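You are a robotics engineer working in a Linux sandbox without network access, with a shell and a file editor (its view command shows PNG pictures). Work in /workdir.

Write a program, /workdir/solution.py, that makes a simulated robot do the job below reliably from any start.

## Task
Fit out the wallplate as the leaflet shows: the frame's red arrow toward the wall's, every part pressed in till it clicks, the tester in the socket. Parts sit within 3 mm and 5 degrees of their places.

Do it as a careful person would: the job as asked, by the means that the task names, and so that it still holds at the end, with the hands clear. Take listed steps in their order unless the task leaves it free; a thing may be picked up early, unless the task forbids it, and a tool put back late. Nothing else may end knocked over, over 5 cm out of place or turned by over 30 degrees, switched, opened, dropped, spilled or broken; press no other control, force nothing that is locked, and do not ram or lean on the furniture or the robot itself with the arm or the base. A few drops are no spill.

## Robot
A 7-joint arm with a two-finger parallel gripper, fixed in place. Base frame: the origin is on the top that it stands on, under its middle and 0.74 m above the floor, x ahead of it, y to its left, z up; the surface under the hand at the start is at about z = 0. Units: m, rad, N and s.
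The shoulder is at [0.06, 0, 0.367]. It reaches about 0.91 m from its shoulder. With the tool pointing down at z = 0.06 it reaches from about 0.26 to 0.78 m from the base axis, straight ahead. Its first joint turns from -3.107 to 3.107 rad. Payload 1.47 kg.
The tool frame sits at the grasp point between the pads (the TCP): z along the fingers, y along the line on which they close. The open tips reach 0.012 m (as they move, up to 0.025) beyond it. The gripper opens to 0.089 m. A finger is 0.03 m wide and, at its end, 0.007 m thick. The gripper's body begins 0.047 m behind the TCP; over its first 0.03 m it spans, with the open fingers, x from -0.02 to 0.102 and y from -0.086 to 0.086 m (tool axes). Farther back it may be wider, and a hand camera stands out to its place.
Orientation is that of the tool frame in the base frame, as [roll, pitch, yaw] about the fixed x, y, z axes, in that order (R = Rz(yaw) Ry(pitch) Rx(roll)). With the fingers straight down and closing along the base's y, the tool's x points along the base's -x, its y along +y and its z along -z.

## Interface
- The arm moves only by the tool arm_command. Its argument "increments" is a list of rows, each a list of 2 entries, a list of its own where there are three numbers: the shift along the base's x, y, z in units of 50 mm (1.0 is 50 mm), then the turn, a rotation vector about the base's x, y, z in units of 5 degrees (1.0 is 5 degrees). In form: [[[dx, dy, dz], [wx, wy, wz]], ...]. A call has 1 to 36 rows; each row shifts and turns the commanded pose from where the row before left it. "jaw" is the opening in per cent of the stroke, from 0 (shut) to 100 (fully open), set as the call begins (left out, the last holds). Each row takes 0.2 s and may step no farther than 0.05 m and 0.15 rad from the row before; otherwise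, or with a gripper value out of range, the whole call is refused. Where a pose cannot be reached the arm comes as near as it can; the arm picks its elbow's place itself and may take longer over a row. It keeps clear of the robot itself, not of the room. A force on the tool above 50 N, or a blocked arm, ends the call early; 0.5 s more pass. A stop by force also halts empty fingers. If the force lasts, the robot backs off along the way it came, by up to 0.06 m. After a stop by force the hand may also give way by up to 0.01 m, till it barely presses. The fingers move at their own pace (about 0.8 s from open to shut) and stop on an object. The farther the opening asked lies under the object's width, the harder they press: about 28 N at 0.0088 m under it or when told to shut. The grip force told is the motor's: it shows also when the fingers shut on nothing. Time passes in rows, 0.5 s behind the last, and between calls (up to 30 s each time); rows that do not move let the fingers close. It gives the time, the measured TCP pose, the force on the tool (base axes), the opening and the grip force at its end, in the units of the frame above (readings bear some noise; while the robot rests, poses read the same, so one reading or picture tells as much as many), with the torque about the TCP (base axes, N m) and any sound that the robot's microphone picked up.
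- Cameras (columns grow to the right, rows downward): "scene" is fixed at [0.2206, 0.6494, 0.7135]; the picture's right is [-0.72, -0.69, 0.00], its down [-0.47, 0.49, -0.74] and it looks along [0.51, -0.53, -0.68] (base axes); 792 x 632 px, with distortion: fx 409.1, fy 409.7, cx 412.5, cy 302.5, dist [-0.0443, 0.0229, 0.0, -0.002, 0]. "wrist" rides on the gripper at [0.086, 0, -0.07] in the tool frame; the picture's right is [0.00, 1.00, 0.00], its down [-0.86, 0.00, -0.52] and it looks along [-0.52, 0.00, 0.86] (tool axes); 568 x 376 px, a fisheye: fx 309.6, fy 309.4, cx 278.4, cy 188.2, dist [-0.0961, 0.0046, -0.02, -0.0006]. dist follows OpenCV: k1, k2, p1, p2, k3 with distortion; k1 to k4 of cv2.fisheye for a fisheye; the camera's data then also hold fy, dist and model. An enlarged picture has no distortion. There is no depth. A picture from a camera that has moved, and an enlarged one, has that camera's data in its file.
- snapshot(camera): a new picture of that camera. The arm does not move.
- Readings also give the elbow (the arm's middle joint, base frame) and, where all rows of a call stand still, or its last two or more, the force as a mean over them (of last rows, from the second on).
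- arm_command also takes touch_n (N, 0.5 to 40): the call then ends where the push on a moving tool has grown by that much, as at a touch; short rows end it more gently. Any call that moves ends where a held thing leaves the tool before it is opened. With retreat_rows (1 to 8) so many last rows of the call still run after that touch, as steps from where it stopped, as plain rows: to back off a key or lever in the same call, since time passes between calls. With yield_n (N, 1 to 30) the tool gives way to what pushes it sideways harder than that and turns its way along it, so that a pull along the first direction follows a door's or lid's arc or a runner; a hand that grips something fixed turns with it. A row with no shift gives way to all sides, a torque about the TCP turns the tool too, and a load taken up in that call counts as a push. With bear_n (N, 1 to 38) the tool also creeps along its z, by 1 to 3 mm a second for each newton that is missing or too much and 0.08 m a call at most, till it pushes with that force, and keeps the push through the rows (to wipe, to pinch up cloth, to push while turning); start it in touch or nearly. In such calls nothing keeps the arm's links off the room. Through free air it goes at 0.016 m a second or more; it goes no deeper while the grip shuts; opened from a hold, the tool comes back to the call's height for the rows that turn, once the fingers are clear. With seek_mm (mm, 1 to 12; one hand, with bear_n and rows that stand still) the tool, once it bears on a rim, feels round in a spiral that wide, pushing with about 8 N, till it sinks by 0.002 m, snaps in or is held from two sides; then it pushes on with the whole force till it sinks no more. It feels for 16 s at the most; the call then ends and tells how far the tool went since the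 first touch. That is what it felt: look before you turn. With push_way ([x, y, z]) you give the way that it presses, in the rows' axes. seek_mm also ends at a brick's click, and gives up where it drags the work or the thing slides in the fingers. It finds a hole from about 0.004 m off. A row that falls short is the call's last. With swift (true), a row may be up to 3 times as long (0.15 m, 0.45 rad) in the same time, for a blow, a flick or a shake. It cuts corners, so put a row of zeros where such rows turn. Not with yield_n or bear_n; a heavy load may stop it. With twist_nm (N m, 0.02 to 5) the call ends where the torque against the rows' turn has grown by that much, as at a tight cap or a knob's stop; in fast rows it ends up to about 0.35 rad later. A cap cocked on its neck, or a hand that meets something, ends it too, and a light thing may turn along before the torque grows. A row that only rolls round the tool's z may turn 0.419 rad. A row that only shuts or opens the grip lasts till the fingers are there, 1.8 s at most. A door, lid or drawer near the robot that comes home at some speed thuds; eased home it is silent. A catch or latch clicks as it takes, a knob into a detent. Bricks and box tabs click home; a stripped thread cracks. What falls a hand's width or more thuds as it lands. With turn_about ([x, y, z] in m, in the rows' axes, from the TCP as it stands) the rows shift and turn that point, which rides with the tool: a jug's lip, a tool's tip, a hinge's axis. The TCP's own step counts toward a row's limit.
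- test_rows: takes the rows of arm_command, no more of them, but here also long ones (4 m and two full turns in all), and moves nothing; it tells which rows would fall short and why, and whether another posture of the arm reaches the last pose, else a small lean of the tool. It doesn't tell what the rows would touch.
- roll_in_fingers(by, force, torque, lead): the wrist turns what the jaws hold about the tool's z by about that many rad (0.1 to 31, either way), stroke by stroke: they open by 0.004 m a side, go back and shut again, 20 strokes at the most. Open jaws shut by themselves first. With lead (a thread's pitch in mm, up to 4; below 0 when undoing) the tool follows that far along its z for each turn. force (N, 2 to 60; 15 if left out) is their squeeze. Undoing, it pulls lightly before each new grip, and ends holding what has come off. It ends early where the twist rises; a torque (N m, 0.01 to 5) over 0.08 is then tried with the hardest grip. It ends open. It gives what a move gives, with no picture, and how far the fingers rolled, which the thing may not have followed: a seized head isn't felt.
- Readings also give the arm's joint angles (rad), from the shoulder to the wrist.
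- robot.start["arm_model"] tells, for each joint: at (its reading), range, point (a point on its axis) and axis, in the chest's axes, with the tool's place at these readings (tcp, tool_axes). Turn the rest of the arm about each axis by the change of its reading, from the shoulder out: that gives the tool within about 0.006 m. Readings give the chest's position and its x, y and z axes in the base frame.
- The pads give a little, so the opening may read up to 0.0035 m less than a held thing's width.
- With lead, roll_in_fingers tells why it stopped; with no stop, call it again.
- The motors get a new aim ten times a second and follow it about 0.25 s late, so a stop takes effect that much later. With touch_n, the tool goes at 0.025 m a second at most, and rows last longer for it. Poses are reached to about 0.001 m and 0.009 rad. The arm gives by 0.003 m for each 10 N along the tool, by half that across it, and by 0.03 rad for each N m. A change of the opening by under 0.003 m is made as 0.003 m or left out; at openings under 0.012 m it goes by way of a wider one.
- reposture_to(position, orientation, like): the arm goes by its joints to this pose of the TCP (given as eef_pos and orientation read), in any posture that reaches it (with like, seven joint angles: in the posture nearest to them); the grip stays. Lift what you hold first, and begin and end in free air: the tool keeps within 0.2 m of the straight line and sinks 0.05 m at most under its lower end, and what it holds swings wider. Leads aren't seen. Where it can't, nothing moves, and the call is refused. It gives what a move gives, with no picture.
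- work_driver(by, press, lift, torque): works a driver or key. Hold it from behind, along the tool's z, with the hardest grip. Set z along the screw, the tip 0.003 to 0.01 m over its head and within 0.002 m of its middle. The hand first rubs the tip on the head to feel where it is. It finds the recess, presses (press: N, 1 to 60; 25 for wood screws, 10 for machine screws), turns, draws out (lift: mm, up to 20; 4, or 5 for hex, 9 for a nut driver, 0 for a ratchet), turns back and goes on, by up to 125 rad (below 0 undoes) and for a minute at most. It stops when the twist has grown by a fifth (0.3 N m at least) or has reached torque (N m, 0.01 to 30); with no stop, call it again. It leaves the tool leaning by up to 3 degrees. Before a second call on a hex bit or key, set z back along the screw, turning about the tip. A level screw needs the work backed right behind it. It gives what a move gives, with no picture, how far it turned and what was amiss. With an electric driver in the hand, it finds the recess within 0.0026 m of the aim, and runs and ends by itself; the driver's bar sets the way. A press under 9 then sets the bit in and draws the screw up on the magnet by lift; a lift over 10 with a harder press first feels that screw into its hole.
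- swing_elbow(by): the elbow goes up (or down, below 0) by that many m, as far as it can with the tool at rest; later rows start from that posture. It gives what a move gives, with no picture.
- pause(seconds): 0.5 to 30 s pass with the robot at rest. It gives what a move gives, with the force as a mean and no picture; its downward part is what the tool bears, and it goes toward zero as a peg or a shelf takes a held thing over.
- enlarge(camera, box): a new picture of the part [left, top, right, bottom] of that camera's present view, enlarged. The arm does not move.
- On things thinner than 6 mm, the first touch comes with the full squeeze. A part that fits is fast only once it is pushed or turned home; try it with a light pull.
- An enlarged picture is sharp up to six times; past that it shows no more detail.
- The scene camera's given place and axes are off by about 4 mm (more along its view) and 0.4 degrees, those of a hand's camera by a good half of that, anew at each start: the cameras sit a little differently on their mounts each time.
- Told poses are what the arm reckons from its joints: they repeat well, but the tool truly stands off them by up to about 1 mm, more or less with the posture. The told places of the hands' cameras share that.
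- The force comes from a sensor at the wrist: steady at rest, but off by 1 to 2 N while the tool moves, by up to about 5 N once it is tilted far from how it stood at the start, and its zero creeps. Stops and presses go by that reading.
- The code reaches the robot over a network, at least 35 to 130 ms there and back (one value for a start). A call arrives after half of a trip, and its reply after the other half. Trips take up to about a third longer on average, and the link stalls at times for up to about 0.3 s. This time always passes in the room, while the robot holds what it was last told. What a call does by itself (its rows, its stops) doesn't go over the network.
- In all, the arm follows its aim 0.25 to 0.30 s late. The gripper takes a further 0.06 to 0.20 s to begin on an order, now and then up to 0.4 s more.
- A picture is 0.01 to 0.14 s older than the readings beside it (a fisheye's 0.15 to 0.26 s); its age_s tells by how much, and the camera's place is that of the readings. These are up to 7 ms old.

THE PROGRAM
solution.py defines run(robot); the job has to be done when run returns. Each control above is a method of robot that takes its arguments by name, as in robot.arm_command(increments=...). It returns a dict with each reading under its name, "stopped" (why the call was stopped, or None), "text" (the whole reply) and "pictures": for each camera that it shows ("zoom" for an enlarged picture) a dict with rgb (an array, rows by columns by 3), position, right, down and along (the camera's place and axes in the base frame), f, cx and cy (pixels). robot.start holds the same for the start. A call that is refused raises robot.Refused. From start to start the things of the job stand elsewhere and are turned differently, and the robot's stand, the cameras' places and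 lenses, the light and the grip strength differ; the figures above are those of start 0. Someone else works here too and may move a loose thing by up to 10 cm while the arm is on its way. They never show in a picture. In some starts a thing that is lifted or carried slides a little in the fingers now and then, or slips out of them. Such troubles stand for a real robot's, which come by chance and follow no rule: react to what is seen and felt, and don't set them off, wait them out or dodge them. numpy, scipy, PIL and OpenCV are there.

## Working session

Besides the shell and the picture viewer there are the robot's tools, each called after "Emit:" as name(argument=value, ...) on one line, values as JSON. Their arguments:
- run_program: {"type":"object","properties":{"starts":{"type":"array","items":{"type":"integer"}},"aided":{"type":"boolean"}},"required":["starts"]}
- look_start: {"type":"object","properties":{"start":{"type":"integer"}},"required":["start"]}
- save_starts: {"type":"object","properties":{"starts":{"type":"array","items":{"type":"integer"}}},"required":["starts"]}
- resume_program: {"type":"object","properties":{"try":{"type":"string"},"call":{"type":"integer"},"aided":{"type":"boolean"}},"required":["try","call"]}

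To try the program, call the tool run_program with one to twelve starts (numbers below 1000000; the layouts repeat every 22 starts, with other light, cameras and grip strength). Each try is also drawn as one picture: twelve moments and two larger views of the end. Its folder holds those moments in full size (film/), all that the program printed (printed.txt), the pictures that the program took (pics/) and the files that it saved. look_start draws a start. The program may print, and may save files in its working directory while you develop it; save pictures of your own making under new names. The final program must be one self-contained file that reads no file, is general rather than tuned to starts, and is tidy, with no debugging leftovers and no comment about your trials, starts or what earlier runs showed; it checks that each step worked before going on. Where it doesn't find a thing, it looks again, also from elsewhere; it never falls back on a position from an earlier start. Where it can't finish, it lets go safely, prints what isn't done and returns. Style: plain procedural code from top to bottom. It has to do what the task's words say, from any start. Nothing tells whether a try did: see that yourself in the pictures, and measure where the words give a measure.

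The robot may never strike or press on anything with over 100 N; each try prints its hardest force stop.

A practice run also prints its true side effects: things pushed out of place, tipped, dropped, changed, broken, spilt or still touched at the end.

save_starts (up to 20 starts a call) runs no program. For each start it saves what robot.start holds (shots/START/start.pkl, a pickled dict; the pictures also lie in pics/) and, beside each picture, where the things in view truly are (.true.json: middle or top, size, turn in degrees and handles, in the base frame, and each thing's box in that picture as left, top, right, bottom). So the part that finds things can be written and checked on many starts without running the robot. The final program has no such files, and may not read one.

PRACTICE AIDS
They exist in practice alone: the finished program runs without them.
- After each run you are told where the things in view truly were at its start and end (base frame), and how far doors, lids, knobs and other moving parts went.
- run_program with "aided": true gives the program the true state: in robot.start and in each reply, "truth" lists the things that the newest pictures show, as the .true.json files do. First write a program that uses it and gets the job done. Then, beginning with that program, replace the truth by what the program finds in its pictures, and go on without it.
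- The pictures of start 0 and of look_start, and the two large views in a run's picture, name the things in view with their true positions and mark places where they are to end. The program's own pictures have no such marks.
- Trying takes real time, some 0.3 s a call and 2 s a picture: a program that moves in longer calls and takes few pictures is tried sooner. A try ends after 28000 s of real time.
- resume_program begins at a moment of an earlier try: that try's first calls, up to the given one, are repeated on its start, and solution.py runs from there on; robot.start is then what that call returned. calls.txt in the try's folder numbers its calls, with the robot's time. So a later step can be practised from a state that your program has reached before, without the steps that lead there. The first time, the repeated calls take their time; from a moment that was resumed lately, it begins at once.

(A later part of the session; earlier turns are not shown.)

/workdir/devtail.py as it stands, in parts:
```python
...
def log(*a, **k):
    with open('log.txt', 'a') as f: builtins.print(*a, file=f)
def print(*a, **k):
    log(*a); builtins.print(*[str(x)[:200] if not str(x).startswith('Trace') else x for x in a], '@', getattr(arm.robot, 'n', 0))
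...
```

```bash
cd /workdir && cat s1_shapes.py
```

```text
"""Fits out the wallplate: frame, six modules, cover, tester and knob.

Lengths are in mm, and poses are 4 x 4 matrices in the base frame. The wall's own frame has
x to the right, y along its red arrow and z up from its face. Parts are found by matching
their shapes to the hand camera's pictures, and moves are planned over a height map.
"""
import itertools
from functools import lru_cache
from types import SimpleNamespace

import cv2
import numpy as np
from scipy import ndimage
from scipy.spatial import ConvexHull
from scipy.spatial.transform import Rotation


# ---------------------------------------------------------------- geometry

inverse = np.linalg.inv
UP = np.array([0.0, 0.0, 1.0])


def unit(v):
    return np.asarray(v) / np.linalg.norm(v, axis=-1, keepdims=True)


def pose(axes, place=(0, 0, 0)):
    T = np.eye(4)
    T[:3, :3], T[:3, 3] = axes, place
    return T


def shift(x=0, y=0, z=0):
    return pose(np.eye(3), (x, y, z))


def turn(x=0, y=0, z=0):
    """The turn by a rotation vector in degrees."""
    return pose(cv2.Rodrigues(np.radians([x, y, z]))[0])


def nudge(step):
    return shift(*step[:3]) @ turn(*step[3:])


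def turned(T):
    """The rotation vector of a pose, in degrees."""
    return Rotation.from_matrix(T[..., :3, :3]).as_rotvec(degrees=True)


def moved(T, points):
    return points @ np.swapaxes(T[..., :3, :3], -1, -2) + T[..., None, :3, 3]


def heading(v):
    return np.degrees(np.arctan2(v[1], v[0]))


def facing(along, across, place=(0, 0, 0)):
    """The pose with z along one direction and y as near as can be to another."""
    z = unit(along)
    x = unit(np.cross(across, z))
    return pose(np.array([x, np.cross(z, x), z]).T, place)


# ---------------------------------------------------------------- shapes

# Each paint: its range of warmth, its greenness at both ends of that, and its range of brightness.
# All are logarithms of the colour against white.
PAINTS = {
    "top": ((-0.04, 0.08), (0.115, 0.09), (-1.6, -0.2)),
    "dark": ((-0.06, 0.08), (0.0, 0.0), (-3.0, -0.65)),
    "grey": ((-0.12, 0.03), (0.0, 0.0), (-1.1, -0.1)),
    "white": ((-0.05, 0.12), (-0.005, 0.01), (-0.45, 0.7)),
    "red": ((0.45, 1.8), (-0.25, -0.45), (-1.9, -0.1)),
    "orange": ((0.45, 1.7), (-0.11, 0.14), (-1.4, 0.2)),
    "yellow": ((0.4, 2.4), (0.05, 0.77), (-1.6, 0.2)),
    "blue": ((-1.1, -0.35), (0.11, 0.0), (-1.5, -0.1)),
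    "brass": ((0.15, 0.8), (0.02, 0.17), (-1.6, 0.4)),
}
PAINT = {name: i for i, name in enumerate(PAINTS)}


def solid(points, paint):
    """A convex body, by its corners, faces and edges."""
    points = np.asarray(points, float)
    hull = ConvexHull(points)
    faces = hull.equations
    edges = [np.delete(corners, k) for i, corners in enumerate(hull.simplices)
             for k, j in enumerate(hull.neighbors[i]) if j > i and faces[i, :3] @ faces[j, :3] < 0.9999]
    return SimpleNamespace(corners=points[hull.vertices], faces=np.unique(faces.round(5) + 0.0, axis=0),
                           edges=points[np.array(edges)], paint=PAINT[paint])


def block(xs, ys, zs, paint, bevel=0):
    corners = np.array(list(itertools.product(xs, ys, zs)), float)
    inward = np.sign(corners.mean(0) - corners) * bevel
    return solid(np.vstack([corners + inward * mask for mask in 1 - np.eye(3)]), paint)


def prism(outline, zs, paint, T=np.eye(4)):
    return solid(moved(T, np.array([(x, y, z) for x, y in outline for z in zs])), paint)


def circle(radius, x=0, y=0, sides=10):
    angles = np.arange(sides) * 2 * np.pi / sides
    return np.c_[x + radius * np.cos(angles), y + radius * np.sin(angles)]


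def both(half):
    return -half, half


def grille(xs, ys, zs, paint):
    """Crossed bars, which lie between the first and second of xs, the third and fourth, and so on."""
    return ([block(bar, (ys[0], ys[-1]), zs, paint) for bar in np.reshape(xs, (-1, 2))]
            + [block((xs[0], xs[-1]), bar, zs, paint) for bar in np.reshape(ys, (-1, 2))])


def mirrored(*values):
    return [-v for v in values[::-1]] + list(values)


def shape(solids, spacing=2.0):
    """Solids packed for casting rays, with points strewn along their edges."""
    counts = [len(s.faces) for s in solids]
    edges = np.vstack([s.edges for s in solids])
    runs = edges[:, 1] - edges[:, 0]
    shares = [(np.arange(n) + 0.5) / max(n, 1) for n in (np.linalg.norm(runs, axis=1) / spacing + 0.6).astype(int)]
    edge = np.repeat(np.arange(len(edges)), [len(s) for s in shares])
    corners = np.vstack([s.corners for s in solids])
    middle = (corners.min(0) + corners.max(0)) / 2
    return SimpleNamespace(
        solids=solids, corners=corners, middle=middle, radius=np.linalg.norm(corners - middle, axis=1).max(),
        faces=np.vstack([s.faces for s in solids]).astype(np.float32), starts=np.cumsum([0] + counts),
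        paints=np.array([s.paint for s in solids] + [-1]),
        marks=edges[edge, 0] + np.concatenate(shares)[:, None] * runs[edge], runs=unit(runs[edge]))


def middle_of(body, T):
    return T[:3, :3] @ body.middle + T[:3, 3]


def cast(body, T, eye, rays):
    """How far rays from the eye go till they meet a body at pose T, and the paint and face that they meet."""
    eye, rays = (eye - T[:3, 3]) @ T[:3, :3], (rays @ T[:3, :3]).astype(np.float32)
    far, paint, face = np.full(len(rays), 1e6), np.full(len(rays), -1), np.zeros(len(rays), int)
    aim = body.middle - eye
    near = np.flatnonzero((rays @ aim) ** 2 > aim @ aim - body.radius ** 2)
    slopes = body.faces[:, :3] @ rays[near].T + np.float32(1e-12)
    depths = -(body.faces @ np.append(eye, 1)).astype(np.float32)[:, None] / slopes
    entries, exits = np.where(slopes < 0, depths, -1), np.where(slopes < 0, np.inf, depths)
    for i, (a, b) in enumerate(zip(body.starts, body.starts[1:])):
        entry = entries[a:b].max(0)
        hit = (entry > 0) & (entry < exits[a:b].min(0)) & (entry < far[near])
        far[near[hit]], paint[near[hit]] = entry[hit], body.paints[i]
        face[near[hit]] = a + entries[a:b, hit].argmax(0)
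    return far, paint, face


def module_shape(paint, front):
    """A module: z points out of its face, from the underside of its head."""
    screws = [prism(circle(2.6, x, -13), both(10.5), "brass", turn(x=90)) for x in both(11)]
    body = block(both(20.5), both(10.2), (-22, 0), "dark", 0 if paint == "red" else 0.6)
    tabs = [block(xs, both(6.95), (0, 1.5), paint) for xs in ((-23.45, -20), (20, 23.45))]
    head = block(both(21), both(11.8), (0, 0.5 if paint == "red" else 8.5), paint)
    return shape([body, head] + tabs + screws + front)


def socket_front():
    rim = [prism([(sx * 21, 0), (sx * 18.2, 0), (sx * 10.8, sy * 8.6), (sx * 10.8, sy * 11.8), (sx * 21, sy * 11.8)],
                 (0, 8.5), "red") for sx in both(1) for sy in both(1)]
    rim += [block(both(21), ys, (0, 8.5), "red") for ys in ((-11.8, -8.6), (8.6, 11.8))]
    return rim + [prism(circle(2.4, x, y), (0, 0.6), "dark") for x, y in PINS]


def tester_shape():
    """The tester: z points from its nose to its lamps, and its middle pin is set off toward y."""
    nose = [(17.6, 0), (10.5, 8.05), (-10.5, 8.05), (-17.6, 0), (-10.5, -8.05), (10.5, -8.05)]
    return shape([block(both(19), both(11), (9, 45), "orange", 1.6), prism(nose, (0, 10), "orange")]
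                 + [prism(circle(2, x, y, 8), (-19, 0), "brass") for x, y in PINS]
                 + [block(both(12.1), both(11.1), (z - 1, z + 1), "dark") for z in (22, 27, 32)])


def arrow(half, foot, tip):
    return prism([(-half, foot), (half, foot), (0, tip)], (-0.5, 0.05), "red")


PINS = ((-9.5, 0), (0, 3), (9.5, 0))
WALL_HEIGHT = 52.5
SHAPES = {
    "wall": shape(grille(mirrored(51.7, 100), mirrored(51.7, 85), (-12, 0), "white")
                  + grille(mirrored(49.7, 51.7), mirrored(49.7, 51.7), (-WALL_HEIGHT, 0), "yellow")
                  + [block(both(50), both(50), (-WALL_HEIGHT, -48.5), "yellow"), arrow(7.7, 68, 82)]
                  + [block(xs, both(85), (-WALL_HEIGHT, -12), "brass") for xs in ((-100, -80), (80, 100))], 4),
    "frame": shape(grille(mirrored(4.1, 45.9, 56),
                          mirrored(10.6, 13.8, 35, 56), (-2.5, 0), "grey")
                   + grille(mirrored(4.1, 45.9, 49.3), mirrored(10.6, 13.8, 35, 49.3), (-12.5, -2), "grey")
                   + [arrow(6, 40, 50)], 4),
    "cover": shape(grille(mirrored(3.1, 46.8, 62), mirrored(37.1, 62), (-5.9, 0), "white")
                   + grille(mirrored(58, 62), mirrored(58, 62), (-11, -5), "white"), 4),
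    "black": module_shape("dark", [prism(circle(4.6), (8, 17.5), "brass")]),
    "yellow": module_shape("yellow", [prism(circle(8, sides=14), (8, 9.9), "dark")]),
    "white": module_shape("white", [block(both(19.7), both(9.3), (8, 9.4), "white")]),
    "red": module_shape("red", socket_front()),
    "blue": module_shape("blue", [prism(circle(3), (8, 18.5), "grey")]),
    "tester": tester_shape(),
    "knob": shape([solid([(*p, z) for r, z in ((10.1, 0), (9.8, 13), (8.8, 15)) for p in circle(r, sides=20)], "white"),
                   prism(circle(3), (-0.1, 1), "dark")], 3),
}
MODULES = ("black", "yellow", "white", "red", "blue")
LARGE = ("frame", "cover")


def tip_reach(gap):
    """How far the fingertips reach past the TCP at an opening."""
    return np.sqrt(55 ** 2 - (gap / 2 - 9) ** 2) - 30


@lru_cache(maxsize=None)
def hand_shape(gap):
    """The fingers (first two solids), their links and the gripper's body, in the tool frame."""
    tip, pad = tip_reach(gap), gap / 2
    knuckle_y, knuckle_z = np.interp(gap, (0, 44, 89), (52, 72, 86)), np.interp(gap, (0, 44, 89), (-40, -50, -68))
    plate = [(side * x, tip - back) for x, back in ((15.5, 41), (15.5, 2), (13.5, 0)) for side in both(1)]
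    link = [(pad, tip - 41), (pad + 14, tip - 40), (knuckle_y - 5, knuckle_z + 6), (knuckle_y, knuckle_z - 6),
            (40, -85), (12, -60)]
    solids = [solid([(x, side * y, z) for x, z in plate for y in (pad, pad + 6.5)], "dark") for side in both(1)]
    for side in both(1):
        solids.append(block(both(8), (side * pad, side * (pad + 13.5)), (tip - 45, tip - 7), "dark"))
        solids.append(solid([(x, side * y, z) for y, z in link for x in both(11)], "dark"))
    body = [(sx * x, sy * y, z) for x, y, z in ((24, 40, -46), (28, 52, -70), (38, 25, -110), (28, 52, -183),
                                                (38, 25, -183)) for sx in both(1) for sy in both(1)]
    return shape(solids + [solid(body, "white"), block((-56, -30), both(16), (-118, -82), "dark")], 6)


CAMERA_BODY = shape([solid([(x, y, z) for x, z in ((110, -87), (98, -66), (75, -79), (37, -112), (37, -132))
                            for y in both(13)], "dark")], 6)
```

```bash
cd /workdir; cat lg.sh; cat devtail.py; ls runs | tail -30
```

```text
#!/bin/bash
grep -v "STOP.*it sank" $1/${2:-log.txt} | sed 's/stopped in row [0-9]*: //; s/the force on the tool changed.*got/T/; s/it sank and.*measured one/S/; s/None//g; s/  */ /g' | cut -c1-120


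import pickle, time, traceback, builtins
def log(*a, **k):
    with open('log.txt', 'a') as f: builtins.print(*a, file=f)
def print(*a, **k):
    log(*a); builtins.print(*[str(x)[:200] if not str(x).startswith('Trace') else x for x in a], '@', getattr(arm.robot, 'n', 0))
class Counted:
    def __init__(self, robot): self.r, self.n, self.start, self.Refused = robot, 0, robot.start, robot.Refused
    def __getattr__(self, name):
        def call(**kw):
            self.n += 1
            try: rep = getattr(self.r, name)(**kw)
            except self.Refused as x:
                log('    REFUSED', self.n, name, str(x)[:20], arm.joints.round(2), np.round(kw.get('like', 0), 2)); raise
            if 't' in rep: self.t = rep['t']
            if 'truth' in rep and rep['truth']: self.truth = rep['truth']
            if rep.get('stopped') and 'as much as was asked' not in rep['stopped']: log('    STOP', self.n, name, rep['stopped'][:160])
            if rep.get('heard') and rep['heard'] != 'snap': log('    HEARD', self.n, name, rep['heard'])
            return rep
        return call
if 'hook' not in globals():
    def hook(*a): pass
def checkpoint(seat):
    i = [k for k, s in enumerate(STEPS) if s is seat][0] if seat is not None else 'x'
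    log('STEP', i, getattr(seat, 'kind', ''), 'call', arm.robot.n, 't', round(arm.robot.t), 'cpu', round(time.process_time()), flush=True)
    pickle.dump(dict(eyes=vars(eyes), model=arm.model, lens=arm.lens, n=arm.robot.n, wall=room.wall, fitted=[([k for k in SHAPES if SHAPES[k] is b][0], T) for b, T in room.fitted],
                     clutter=room.clutter.astype(np.uint16), table=room.table,
                     paints=None if room.paints is None else cv2.imencode('.png', np.uint8(room.paints.reshape(500, -1) * 255))[1]), open(f'state{i}.pkl', 'wb'))
def restore(path):
    d = pickle.load(open(path, 'rb')); vars(eyes).update(d['eyes']); arm.model, arm.lens = d['model'], d['lens']
    room.wall, room.fitted, room.clutter, room.table = d['wall'], [(SHAPES[k], T) for k, T in d['fitted']], d['clutter'].astype(np.float32), d['table']
    if d['paints'] is not None: room.paints = cv2.imdecode(d['paints'], 0).reshape(500, 720, -1).astype(np.float32) / 255
    arm.snaps, arm.pops = len(room.fitted), 0
    redraw(); return d
real_run = run
def run(robot):
    np.set_printoptions(suppress=True, linewidth=200)
    robot = arm.robot = Counted(robot)
    try: (experiment if 'experiment' in globals() else real_run)(robot)
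    except Exception: print(traceback.format_exc()[-900:])
    print('END call', robot.n, 't', round(getattr(robot, 't', 0)), 'cpu', round(time.process_time()))
024_start36
024_start40
024_start42
024_start43
024_start7
024_start8
025_start45
025_start47
025_start50
025_start55
025_start56
025_start57
025_start58
025_start59
025_start62
025_start63
025_start64
025_start65
026_start62
026_start65
026_start66
026_start68
026_start70
026_start71
026_start73
026_start74
026_start75
026_start76
026_start82
026_start83
```

```bash
cd /workdir && for d in runs/025_* runs/026_*; do echo "== $d"; awk '/STEP 8/{f=1} /STEP 9/{f=0} f' $d/log.txt | grep -E "move|touch|seek|push|eased|down|Trouble" | cut -c1-110 | head -12 | tr '\n' ';' | sed 's/  */ /g'; echo; done
```

```text
== runs/025_start45
 move False 3.9 lean 0 0 gap 85.3 [438. 317. 11.]; move True 4.2 lean 45 45 gap 54 [531. 184. 55.]; touch [-0. -0.8 15.4]; push 8 [25. -4.1 47.1] 0; eased [ 0.5 -0.4 7. ]; down 7.5; push 20 [ 23.6 -23.4 73.9] 1;
== runs/025_start47
 move True 3.8 lean 55 35 gap 54 [ 455. -245. 55.]; touch [-1.1 0. 15.3]; push 8 [24.5 -7.1 50.7] 0; eased [-0.8 -0.1 6.8]; down 6.8; push 20 [ 24. -23.9 73.4] 1;
== runs/025_start50
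 move False 4.6 lean 15 15 gap 45 [361. 258. 11.]; move True 4.3 lean 45 45 gap 54 [494. 148. 56.]; touch [-0.2 -1.1 18.4]; seek [ 0.1 -1.7 7.4]; push 8 [24.7 -3.9 47.6] 0; eased [ 0. -1.5 7.1]; down 6.9; push 20 [ 23.6 -23.7 73.2] 1;
== runs/025_start55
 move True 3.7 lean 55 35 gap 54 [461. 113. 56.]; touch [ 0.4 -0.5 15.3]; push 8 [25.5 -5.6 55.6] 0; eased [ 0.9 -0.1 13.2]; down 16.3; push 20 [ 24.3 -24.2 74.3] 1;
== runs/025_start56
 move False 4.8 lean 17 17 gap 54.0 [ 54. -410. 11.]; move True 4.2 lean 45 45 gap 54 [ 355. -246. 56.]; touch [ 0.3 -0.7 15.8]; push 8 [24.7 -5.8 50.2] 0; eased [ 0.2 -0.6 8.5]; down 7.7; push 20 [ 23.7 -24.2 73.7] 1;
== runs/025_start57
 move False 1.7 lean 15 15 gap 54 [361. 258. 11.]; move True 4.3 lean 45 45 gap 54 [460. 113. 56.]; touch [ 0.5 0.1 15.6]; push 8 [25.1 -2.6 48.2] 0; eased [-0. 0.3 7.7]; down 8.8; push 20 [ 23.8 -24.4 74. ] 1;
== runs/025_start58
 move False 4.5 lean 30 30 gap 85.3 [361. 258. 11.]; move False 0.5 lean 15 15 gap 54 [361. 258. 11.]; move True 4.3 lean 45 45 gap 54 [496. 148. 56.]; touch [-0.3 1.1 18.1]; seek [-1.5 0.6 17.2]; push 8 [23.7 -1.4 57.2] 0; eased [-1.4 0. 17.7]; down 15.9; push 20 [ 21.8 -23. 88.9] 0; push 20 [ 21.9 -24.2 88.2] 0; push 30 [ 19.2 -23.5 88.3] 0; push 38 [ 16.7 -23.3 88.1] 0;
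== runs/025_start59
 move False 1.1 lean 15 15 gap 54 [454. -86. 11.]; move True 3.5 lean 55 35 gap 54 [566. 220. 55.]; touch [ 0.2 -0.4 16.6]; push 8 [25.2 -7. 52.4] 0; eased [ 0.3 -1.5 8.3]; down 7.4; push 20 [ 22.8 -24.5 74. ] 1;
== runs/025_start62

== runs/025_start63
 move True 3.7 lean 45 45 gap 54 [531. 184. 56.]; touch [-0.5 0. 15. ]; push 8 [24.9 -3.9 47.7] 0; eased [-0.1 -0.3 7.6]; down 7.3; push 20 [ 23.1 -24.1 73.6] 1;
== runs/025_start64
 move False 4.2 lean 0 0 gap 80.0 [612. -40. 11.]; move True 3.5 lean 55 35 gap 54 [ 455. -196. 55.]; touch [-0.1 -0.5 18.5]; seek [ 0.8 -1.1 7. ]; push 8 [25.1 -6.7 49.8] 0; eased [ 0.6 -0.8 6.1]; down 7.2; push 20 [ 24. -23.9 74.4] 1;
== runs/025_start65

== runs/026_start62
 move False 1.6 lean 42 42 gap None [216. 137. 11.]; down [-0.3 -0.3 -1.4]; move False 2.2 lean 30 30 gap 54 [353. 302. 11.]; move True 3.7 lean 55 35 gap 54 [389. 112. 56.]; touch [-0.4 -1.3 15.4]; push 8 [24. -4.7 51.7] 0; eased [-0.7 -0.7 6.1]; down 5.5; push 20 [ 23.6 -24.1 73.2] 1;
== runs/026_start65
 move False 2.3 lean 15 15 gap 54 [ -9. -409. 11.]; move True 3.9 lean 55 35 gap 54 [ 185. -461. 56.]; touch [-0.1 0.2 18.2]; seek [-0.6 -2.4 12.2]; push 8 [24.8 -9.9 50.5] 0; eased [-0.3 -2.1 5.7]; down 8.4; push 20 [ 23.8 -22.9 74.2] 1;
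== runs/026_start66
 move True 4.3 lean 55 35 gap 54 [460. 184. 56.]; touch [-0.1 -0.5 14.7]; push 8 [25.4 -6.1 49.2] 0; eased [-0.1 -0.2 6.2]; down 8.0; push 20 [ 23.8 -24.4 73.7] 1;
== runs/026_start68
 move False 2.6 lean 30 30 gap 54 [346. 291. 11.]; move True 3.6 lean 55 35 gap 54 [389. 112. 56.]; touch [-0. -0.7 14.4]; push 8 [24.7 -5.8 49. ] 0; eased [-0.4 -0.9 6.3]; down 7.3; push 20 [ 23.8 -23.5 73.8] 1;
== runs/026_start70

== runs/026_start71
 move False 2.1 lean 15 15 gap 54 [379. 276. 11.]; move False 0.5 lean 15 15 gap 54 [389. 286. 11.]; move True 3.8 lean 45 45 gap 54 [460. 113. 56.]; touch [ 0.4 0.2 14.9]; push 8 [25.3 -3.5 49.3] 0; eased [ 0.7 -0. 7.5]; down 7.6; push 20 [ 24. -24. 73.5] 1;
== runs/026_start73
 move False 3.8 lean 0 0 gap 45 [372. 324. 11.]; move True 3.9 lean 45 45 gap 54 [460. 184. 56.]; touch [-0.6 -0.3 17.2]; seek [-0.8 0.8 6.6]; push 8 [24.3 -3.1 46.3] 0; eased [-0.8 0.9 6.6]; down 7.3; push 20 [ 24. -23.8 73.8] 1;
== runs/026_start74
 move False 0.8 lean 15 15 gap 54 [382. 279. 11.]; move True 3.8 lean 45 45 gap 54 [531. 184. 56.]; touch [-0.4 -0.2 15.5]; push 8 [24.7 -4.3 48.6] 0; eased [-0.5 -0. 7.3]; down 7.3; push 20 [ 23.4 -24. 73.6] 1;
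== runs/026_start75
 move False 2.4 lean 15 15 gap 48 [ 400. -243. 11.]; move True 4.2 lean 55 35 gap 54 [460. 113. 55.]; touch [ 0. -0.4 16.5]; push 8 [25.4 -5.6 57.4] 0; eased [-0.2 -0.4 15. ]; down 15.4; push 20 [ 21.4 -22.3 87.4] 0; push 20 [ 21.2 -28.2 76.9] 0; push 30 [ 19. -31.5 66.1] 0; push 38 [ 16.1 -33.4 61.1] 0; down 2.3; push 20 [-0.9 1.2 21.6] 2;
== runs/026_start76
 move False 1.1 lean 15 15 gap 54 [474. -71. 11.]; move True 4.3 lean 45 45 gap 54 [ 354. -244. 55.]; touch [-0.1 -0.1 25. ]; seek [ 0.8 2.2 19.5]; seek [ 0.3 1. 13.7]; push 8 [25.3 0.2 54. ] 0; eased [ 0.2 1.6 12.8]; down 6.9; push 20 [ 23.8 -23.4 72.9] 1;
== runs/026_start82
 move True 3.8 lean 55 35 gap 54 [495. 148. 56.]; touch [-0.5 -0.8 14.6]; push 8 [24.4 -6.4 49.9] 0; eased [-0.8 -0.5 6.3]; down 7.4; push 20 [ 23.5 -23.8 74.2] 1;
== runs/026_start83
 move False 4.0 lean 0 0 gap 54.0 [465. -64. 11.]; move True 3.8 lean 55 35 gap 54 [495. 149. 56.]; touch [-0.3 1.4 16.5]; push 8 [24.6 -3.8 52.6] 0; eased [-0.1 1. 8.7]; down 7.6; push 20 [ 23.8 -23.9 73.7] 1;
```

```bash
cd /workdir && ./lg.sh runs/026_start70 | awk '/STEP 6/{f=1} f' | head -24; head -5 runs/026_start70/calls.txt | cut -c1-250; grep -n "slipped" runs/026_start70/printed.txt
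```

```text
STEP 6 blue call 559 t 936 cpu 99
 identify blue blue 0.84 [454.5 -32.2 11.8] [ 69. -62. -67.] 1
 cost 0.9
 move False 0.9 lean 15 15 gap 62.9 [ 439. -153. 12.]
 last 0.97 [ 0.1 0.2 -0. ]
 picked 46.9 of 46.9 [-0.7 0. 0.7] bias [-0.3 -0.1 1.3] [-0.1 1.2 0.1] 0.97
 hold 0.99 [-0.7 0.1 0.3] [-0.1 -0.3 -0.3]
 set [ 0.7 0. -0.3]
 identify blue blue 0.9 [ 440.3 -154.2 11.8] [ 28. -106. -114.] 1
 cost 3.3
 move False 3.3 lean 45 40 gap 62.9 [ 420. -222. 22.]
 last 0.87 [ 0.2 -0.2 -0. ]
 picked 46.9 of 46.9 [ 0.3 -0.7 0.3] bias [-0.7 -0.2 0.8] [-0.1 -4. 0.2] 0.87
 hold 0.98 [-0.7 0.4 0.3] [ 0. 2.4 -0. ]
 set [-0.1 0.2 0.3]
 identify blue blue 0.94 [ 419.5 -222.2 22. ] [ 0. 0. 150.] 1
 cost 0.8
 move True 0.8 lean 0 0 gap 58 [530. 114. 55.]
 last 0.87 [ 0.4 0.1 -0. ]
 picked 42.0 of 42 [-0.5 -0.4 -0.6] bias [-1.4 -0.2 2. ] [-0.1 1. 0.4] 0.97
 STOP 626 reposture_to the held thing left the tool; the commanded pose is now the measured one
Trouble with the blue part: the blue part slipped out of the fingers.
 survey 8
 strange [0.061 0.049]
1 1.5 s arm_command
2 3.2 s reposture_to
3 4.8 s reposture_to
4 6.4 s reposture_to
5 8.0 s reposture_to
2:Trouble with the blue part: the blue part slipped out of the fingers. @ 626
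```

```bash
cd /workdir && cat s3_room.py
```

```text
# ---------------------------------------------------------------- the map of the room

CELL = 2.5
GRID = np.stack(np.meshgrid(np.arange(-300, 950, CELL), np.arange(-900, 900, CELL), [0], indexing="ij"), -1)[:, :, 0]
GRID = GRID.astype(np.float32)
RADIUS = np.hypot(GRID[..., 0] - 60, GRID[..., 1])
STAND = np.where(RADIUS < 70, 430, 100 * ((abs(GRID[..., 0]) < 142) & (abs(GRID[..., 1] - 45) < 177))
                 + 700 * (np.hypot(GRID[..., 0] + 95, GRID[..., 1] - 170) < 40)).astype(np.float32)
LOOSE_HEIGHT, LEAFLET_HEIGHT = 100, 280

room = SimpleNamespace(wall=None, fitted=[], clutter=None, table=None, paints=None, heights=None, layers={},
                       last_seen=[])


def known_things():
    return [(SHAPES["wall"], room.wall)] + room.fitted


def grown(cells, margin):
    """Spreads each cell's value over an octagon of about that radius."""
    straight = round(0.4 * margin / CELL)
    cells = cv2.dilate(cells.astype(np.float32), np.ones((2 * straight + 1,) * 2))
    return cv2.dilate(cells, cv2.getStructuringElement(cv2.MORPH_CROSS, (3, 3)),
                      iterations=round(margin / CELL) - straight)


def under(cells, points):
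    """The map's values under points."""
    index = np.clip(((points[..., :2] - GRID[0, 0, :2]) / CELL + 0.5).astype(int), 0, np.array(cells.shape[:2]) - 1)
    return cells[index[..., 0], index[..., 1]]


def peaks_of(cells, radius, least):
    """The places at which the map's values are highest within a radius, and over a least value; the highest first."""
    places = GRID[(cells >= grown(cells, radius)) & (cells > least)].astype(float)
    return list(places[np.argsort(-under(cells, places))])


def footprint(body, T):
    """A body's height over each cell."""
    heights = np.zeros(RADIUS.shape, np.float32)
    eye = middle_of(body, T) + 5000 * UP
    near = np.linalg.norm(GRID[..., :2] - eye[:2], axis=-1) < body.radius + CELL
    rays = unit(GRID[near] + T[2, 3] * UP - eye)
    heights[near] = np.maximum(eye[2] + cast(body, T, eye, rays)[0] * rays[:, 2], 0)
    return heights


def redraw():
    """Puts the clutter, the robot's stand, the wall and the fitted parts into one height map."""
    things = [footprint(*thing) for thing in known_things()] if room.wall is not None else []
    room.heights, room.layers = np.max([room.clutter, STAND] + things, axis=0), {}


def layer(margin):
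    """The height map with everything that stands on the top made larger by a margin."""
    if margin not in room.layers:
        room.layers[margin] = grown(room.heights + margin * (room.heights > 0), margin)
    return room.layers[margin]


def on_wall_axes():
    """Each cell's x and y in the wall's frame."""
    return np.moveaxis(moved(inverse(room.wall), GRID)[..., :2], -1, 0)


def assume_clutter():
    """Takes the top as covered all over, with leaflets that lean back anywhere beyond the wall."""
    beyond = on_wall_axes()[1] - 165 if room.wall is not None else RADIUS - 250
    room.clutter = np.clip(2.2 * beyond, LOOSE_HEIGHT, LEAFLET_HEIGHT).astype(np.float32)
    redraw()


def shown(pic, image, points):
    """An image's values where points show in a picture, and which points show there beside the hand."""
    at, inside = pixels(pic, points)
    index = np.where(inside[..., None], at + 0.5, 0).astype(int)
    return image[index[..., 1], index[..., 0]], inside & (pic.blind[index[..., 1], index[..., 0]] == 0)


def prepare(pic):
    """Notes a picture's paints, and where the top and the hand show in it."""
    pic.fits = paint_fits(blurred(pic, 1.2))
    pic.bare = cv2.erode(np.uint8(pic.fits[..., PAINT["top"]] > 0.95), np.ones((3, 3))) > 0
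    pic.blind = np.zeros(pic.bare.shape, np.uint8)
    for part in pic.hand.solids[:-2]:
        outline = pixels(pic, moved(pic.told @ inverse(CAMERA), part.corners))[0]
        cv2.fillConvexPoly(pic.blind, cv2.convexHull(outline.astype(np.int32)), 1)
    pic.blind = cv2.dilate(pic.blind, np.ones((15, 15)))


def bare_at(pics, points):
    """Whether some picture shows the bare top at or behind each point."""
    return np.any([np.logical_and(*shown(pic, pic.bare, points)) for pic in pics], axis=0)


def map_room(pics):
    """Carves the height map from pictures taken all round, and notes the paints that show over each cell."""
    for pic in pics:
        prepare(pic)
    bare = bare_at(pics, GRID)
    wide = cv2.morphologyEx(np.uint8(bare), cv2.MORPH_OPEN, np.ones((15, 15)))
    hull = cv2.fillConvexPoly(np.zeros_like(wide), cv2.convexHull(cv2.findNonZero(wide)), 1)
    room.table = cv2.erode(hull, np.ones((7, 7))) > 0
    x, y = on_wall_axes()
    assume_clutter()
    room.clutter[bare | (~room.table & (y < 150)) | ((abs(x) < 104) & (abs(y) < 89))] = 0
    for height in (4, 8, 12, 16, 21, 26, 32, 40, 50, 65, 80, 100, 130, 160, 200):
        doubt = room.table & (room.clutter > height)
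        room.clutter[doubt] = np.where(bare_at(pics, GRID[doubt] + height * UP), height, room.clutter[doubt])
    room.clutter = cv2.medianBlur(room.clutter, 3)
    room.clutter[room.clutter < 6] = 0
    redraw()
    room.paints = paints_from_above(pics)


def paints_from_above(pics):
    """How well each paint fits what lies over each cell, by the pictures that look down on it most steeply."""
    covered = room.table & (grown(room.clutter, 10) > 0) & (STAND == 0)
    points = GRID[covered] + 12 * UP
    bare = np.eye(len(PAINTS), dtype=np.float32)[PAINT["top"]]
    fits, weights = 1e-6 * bare, 1e-6
    for pic in pics:
        values, seen = shown(pic, pic.fits, points)
        rays = unit(points - eye_of(pic))
        seen &= cast_all(known_things(), eye_of(pic), rays)[0] > np.linalg.norm(points - eye_of(pic), axis=1)
        weight = (seen * rays[:, 2] ** 16)[:, None]
        fits, weights = fits + weight * values, weights + weight
    paints = np.tile(bare, (*RADIUS.shape, 1))
    paints[covered] = fits / weights
    return paints


def likely_places(kind, ways, count):
    """The places on the map that look most like a part with the bare top round it and are near the wall.

    Glare can make a dark face grey, and a likeness in one paint counts for less than one in several.
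    """
    body = SHAPES[kind]
    span = round((body.radius + 12) / CELL)
    x, y = np.mgrid[-span:span + 1, -span:span + 1] * CELL
    rays = unit(np.c_[x.ravel(), y.ravel(), np.full(x.size, -5000)])
    paints = np.ascontiguousarray(np.moveaxis(room.paints, -1, 0))
    paints[PAINT["dark"]] = np.maximum(paints[PAINT["dark"]], 0.6 * paints[PAINT["grey"]])
    best = np.zeros(RADIUS.shape, np.float32)
    for T in guesses_at(kind, (0, 0, 0), ways):
        drawn = cast(body, T, 5000 * UP, rays)[1].reshape(x.shape)
        masks = {p: drawn == p for p in np.unique(drawn[drawn >= 0]) if (drawn == p).sum() > 0.1 * (drawn >= 0).sum()}
        masks[PAINT["top"]] = grown(drawn >= 0, 10) > grown(drawn >= 0, 2.5)
        shares = [cv2.filter2D(paints[p], -1, np.float32(mask / mask.sum())) for p, mask in masks.items()]
        best = np.maximum(best, np.prod(shares, axis=0) * shares[-1] ** 2 * (1 if len(masks) > 2 else 0.5))
    best *= ((grown(room.clutter, 10) > 0) & (RADIUS < 920)) / (1 + (np.hypot(*on_wall_axes()) / 500) ** 6)
    return peaks_of(best, body.radius, 0.005)[:count]
```

```bash
cd /workdir && sed -n 612,632p runs/026_start70/calls.txt; python3 - <<'E'
import glob,collections
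d=collections.Counter()
tot=collections.Counter()
for f in glob.glob('runs/026_*/calls.txt'):
    t0=0
    for l in open(f):
        p=l.split()
        t=float(p[1]); n=p[3]
        if n=='reposture_to': d[round((t-t0)*5)/5]+=1
        tot[n]+=t-t0
        t0=t
print(sorted(d.items())); print({k:round(v/12) for k,v in tot.items()})
E
grep -h "held thing left" runs/025_*/log.txt runs/026_*/log.txt | awk '{print $3}' | sort | uniq -c
```

```text
612 1025.0 s reposture_to
613 1026.1 s pause
614 1026.2 s enlarge
615 1029.2 s arm_command
616 1031.0 s reposture_to
617 1032.7 s reposture_to
618 1033.8 s pause
619 1034.0 s enlarge
620 1037.7 s arm_command
621 1040.2 s arm_command
622 1041.3 s pause
623 1041.4 s enlarge
624 1042.9 s arm_command
625 1045.1 s reposture_to
626 1046.6 s reposture_to
627 1048.3 s arm_command
628 1050.9 s arm_command
629 1052.7 s reposture_to
630 1054.2 s reposture_to
631 1055.3 s pause
632 1055.4 s snapshot
[(0.6, 1), (0.8, 54), (1.0, 440), (1.2, 476), (1.4, 804), (1.6, 2580), (1.8, 1019), (2.0, 291), (2.2, 185), (2.4, 153), (2.6, 65), (2.8, 51), (3.0, 47), (3.2, 33), (3.4, 22), (3.6, 33), (3.8, 12), (4.0, 10), (4.2, 12), (4.4, 10), (4.6, 8), (4.8, 10), (5.0, 9), (5.2, 3), (5.4, 4), (5.6, 6), (5.8, 7), (6.0, 6), (6.2, 7), (6.4, 9), (6.6, 4), (6.8, 4), (7.0, 7), (7.2, 8), (7.4, 6), (7.6, 6), (7.8, 2), (8.0, 3), (8.2, 5), (8.4, 2), (8.6, 1), (8.8, 3), (9.0, 1), (9.6, 1), (10.4, 1), (11.6, 1), (13.0, 1), (13.4, 1), (13.8, 1), (14.4, 2), (14.6, 1), (15.4, 2), (15.6, 1), (15.8, 1), (16.6, 1), (16.8, 1), (17.2, 1), (17.6, 2), (18.2, 1), (18.4, 2), (18.6, 1), (19.4, 3), (20.6, 1), (21.0, 1), (23.0, 1), (27.6, 1), (31.0, 2), (31.2, 1), (31.4, 1), (31.6, 1), (31.8, 1), (32.2, 2)]
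{'arm_command': 859, 'reposture_to': 989, 'pause': 215, 'snapshot': 3, 'enlarge': 13}
     97 arm_command
     11 reposture_to
```

```bash
cd /workdir && ls runs/026_start70 runs/026_start70/film; cat runs/026_start70/printed.txt | head -20; ls runs/026_start70/pics | wc -l; cat t22.py
```

```text
runs/026_start70:
calls.txt
film
film.png
log.txt
pics
printed.txt
solution.py
state0.pkl
state1.pkl
state2.pkl
state3.pkl
state4.pkl
state5.pkl
state6.pkl

runs/026_start70/film:
00_0s.png
01_95s.png
02_243s.png
03_594s.png
04_910s.png
05_1419s.png
06_2149s.png
07_2641s.png
08_3249s.png
09_4006s.png
10_4922s.png
11_5973s.png
Trouble with the white part: the fingers did not close on the white part as they should. @ 297
Trouble with the blue part: the blue part slipped out of the fingers. @ 626
Trouble with the blue part: the blue part was not found. @ 823
Trouble with the blue part: the blue part was not found. @ 1108
Trouble with the blue part: the blue part was not found. @ 1439
Trouble with the blue part: the blue part was not found. @ 1732
Trouble with the blue part: the blue part was not found. @ 2097
Trouble with the blue part: the blue part was not found. @ 2453
Trouble with the blue part: the blue part was not found. @ 2847
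Trouble with the blue part: the blue part was not found. @ 3271
Trouble with the blue part: the blue part was not found. @ 3716
Stopped: the blue part did not click home. Not fitted: blue, cover, tester, knob @ 3716
END call 3717 t 5973 cpu 1202 @ 3717
1246
from dev import *
def tile(run,names,size=400):
    return [cv2.putText(cv2.resize(cv2.imread(f'runs/{run}/pics/{n}.png'),(size,size),interpolation=cv2.INTER_AREA),run[4:]+' '+n,(4,14),0,0.5,(0,255,255),1) for n in names]
def zooms(run,lo,hi): return [n for n in bycall(run,lo,hi) if "zoom" in n]
if __name__=='__main__':
    a=sys.argv[1:];ims=[]
    for i in range(0,len(a),3): ims+=tile(a[i],zooms(a[i],int(a[i+1]),int(a[i+2])))
    print(len(ims));sheet(ims,'tmp/a.png',4)
```

```bash
cd /workdir && python3 -c "
import cv2,numpy as np
a=[cv2.imread('runs/026_start70/film/'+n) for n in ('04_910s.png','05_1419s.png')]
print(a[0].shape)
cv2.imwrite('tmp/a.png',np.hstack(a))"
```

```text
(400, 640, 3)
```

View /workdir/tmp/a.png

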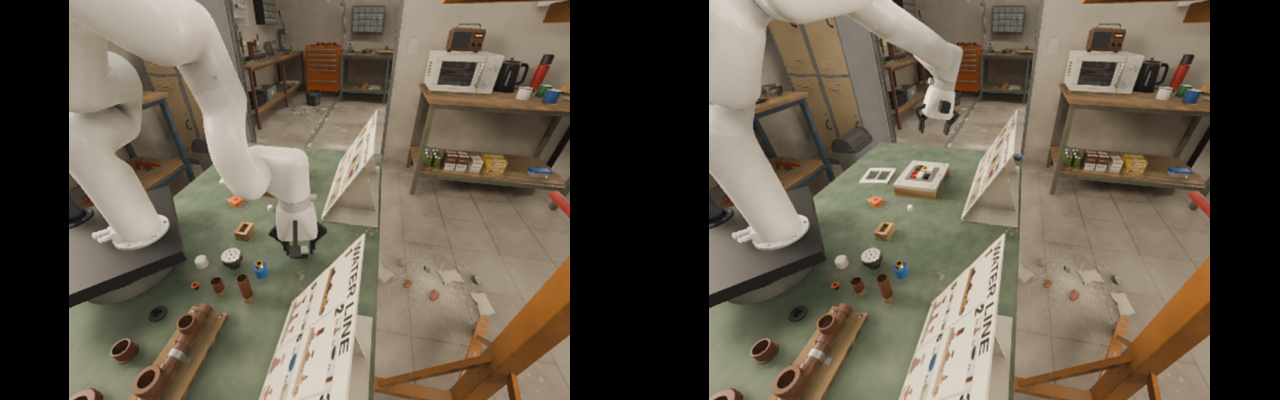

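```bash
cd /workdir && cat > t50.py <<'E'
import glob,re,numpy as np
def vec(s): return np.array([float(x) for x in re.findall(r'-?\d+\.?\d*',s)])
for f in sorted(glob.glob('runs/02[0-6]_*/log.txt')):
    if f[5:8] in('021','022','023','024'): continue
    L=open(f).read().split('\n')
    for i,l in enumerate(L):
        if 'slipped out' in l:
            try:
                call=L[i-1].split()[2] if 'STOP' in L[i-1] else '?'
                j=max(k for k in range(i) if L[k].startswith('  move') or L[k].startswith('  box'))
                goal=vec(L[j][L[j].rindex('['):])
                k=max(k for k in range(j) if 'identify' in L[k])
                src=vec(re.findall(r'\[[^\]]*\]',L[k])[0])
                stage=L[i-2].split()[0]
                m=min(k for k in range(i,len(L)) if L[k].startswith('  cost') or L[k].startswith('  down') or 'STEP' in L[k] or 'END' in L[k])
                k=max(k for k in range(m) if 'identify' in L[k] or 'faint' in L[k])
                dst=vec(re.findall(r'\[[^\]]*\]',L[k])[0])
                a,b,c=src[:2],goal[:2],dst[:2]
                s=np.clip((c-a)@(b-a)/((b-a)@(b-a)),0,1)
                print(f[5:-8],l.split()[3],call[:6],stage,'len',round(np.linalg.norm(b-a)),'s',round(s,2),'off',round(np.linalg.norm(c-a-s*(b-a))),'z',dst[2])
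            except Exception as x: print(f,'?',x)
E
python3 t50.py
```

```text
020_start12 red arm_co hold len 75 s 1.0 off 19 z 22.0
020_start12 blue arm_co picked len 264 s 0.0 off 2 z 22.0
020_start14 yellow arm_co touch len 261 s 1.0 off 0 z 56.3
020_start14 white repost picked len 285 s 1.0 off 5 z 22.0
020_start18 tester repost picked len 319 s 0.0 off 31 z 45.0
020_start21 red arm_co picked len 107 s 0.77 off 26 z 22.0
020_start3 yellow repost HEARD len 76 s 0.0 off 311 z 3.8
025_start57 blue repost picked len 247 s 0.01 off 82 z 11.8
025_start58 frame arm_co hold len 207 s 0.91 off 305 z 12.5
025_start58 yellow repost picked len 141 s 0.64 off 101 z 11.8
025_start65 black ? STOP len 185 s 0.0 off 85 z 11.8
025_start65 yellow repost picked len 165 s 0.0 off 95 z 11.8
026_start65 red arm_co picked len 111 s 0.26 off 20 z 23.7
026_start65 red ? STOP len 168 s 0.34 off 3 z 22.0
026_start68 yellow arm_co picked len 84 s 0.0 off 76 z 11.8
026_start68 red repost picked len 231 s 1.0 off 0 z 55.6
026_start68 blue repost picked len 231 s 1.0 off 114 z 11.8
026_start68 blue ? STOP len 341 s 1.0 off 51 z 11.8
026_start70 blue repost picked len 354 s 0.0 off 128 z 12.8
026_start74 black arm_co picked len 193 s 0.0 off 3 z 22.0
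026_start74 yellow ? STOP len 387 s 1.0 off 259 z 11.8
026_start74 yellow arm_co picked len 68 s 0.24 off 22 z 9.9
026_start74 cover ? picked len 310 s 0.98 off 2 z 69.4
026_start82 white arm_co picked len 360 s 0.09 off 80 z 7.7
026_start83 blue repost picked len 284 s 1.0 off 3 z 11.8
```

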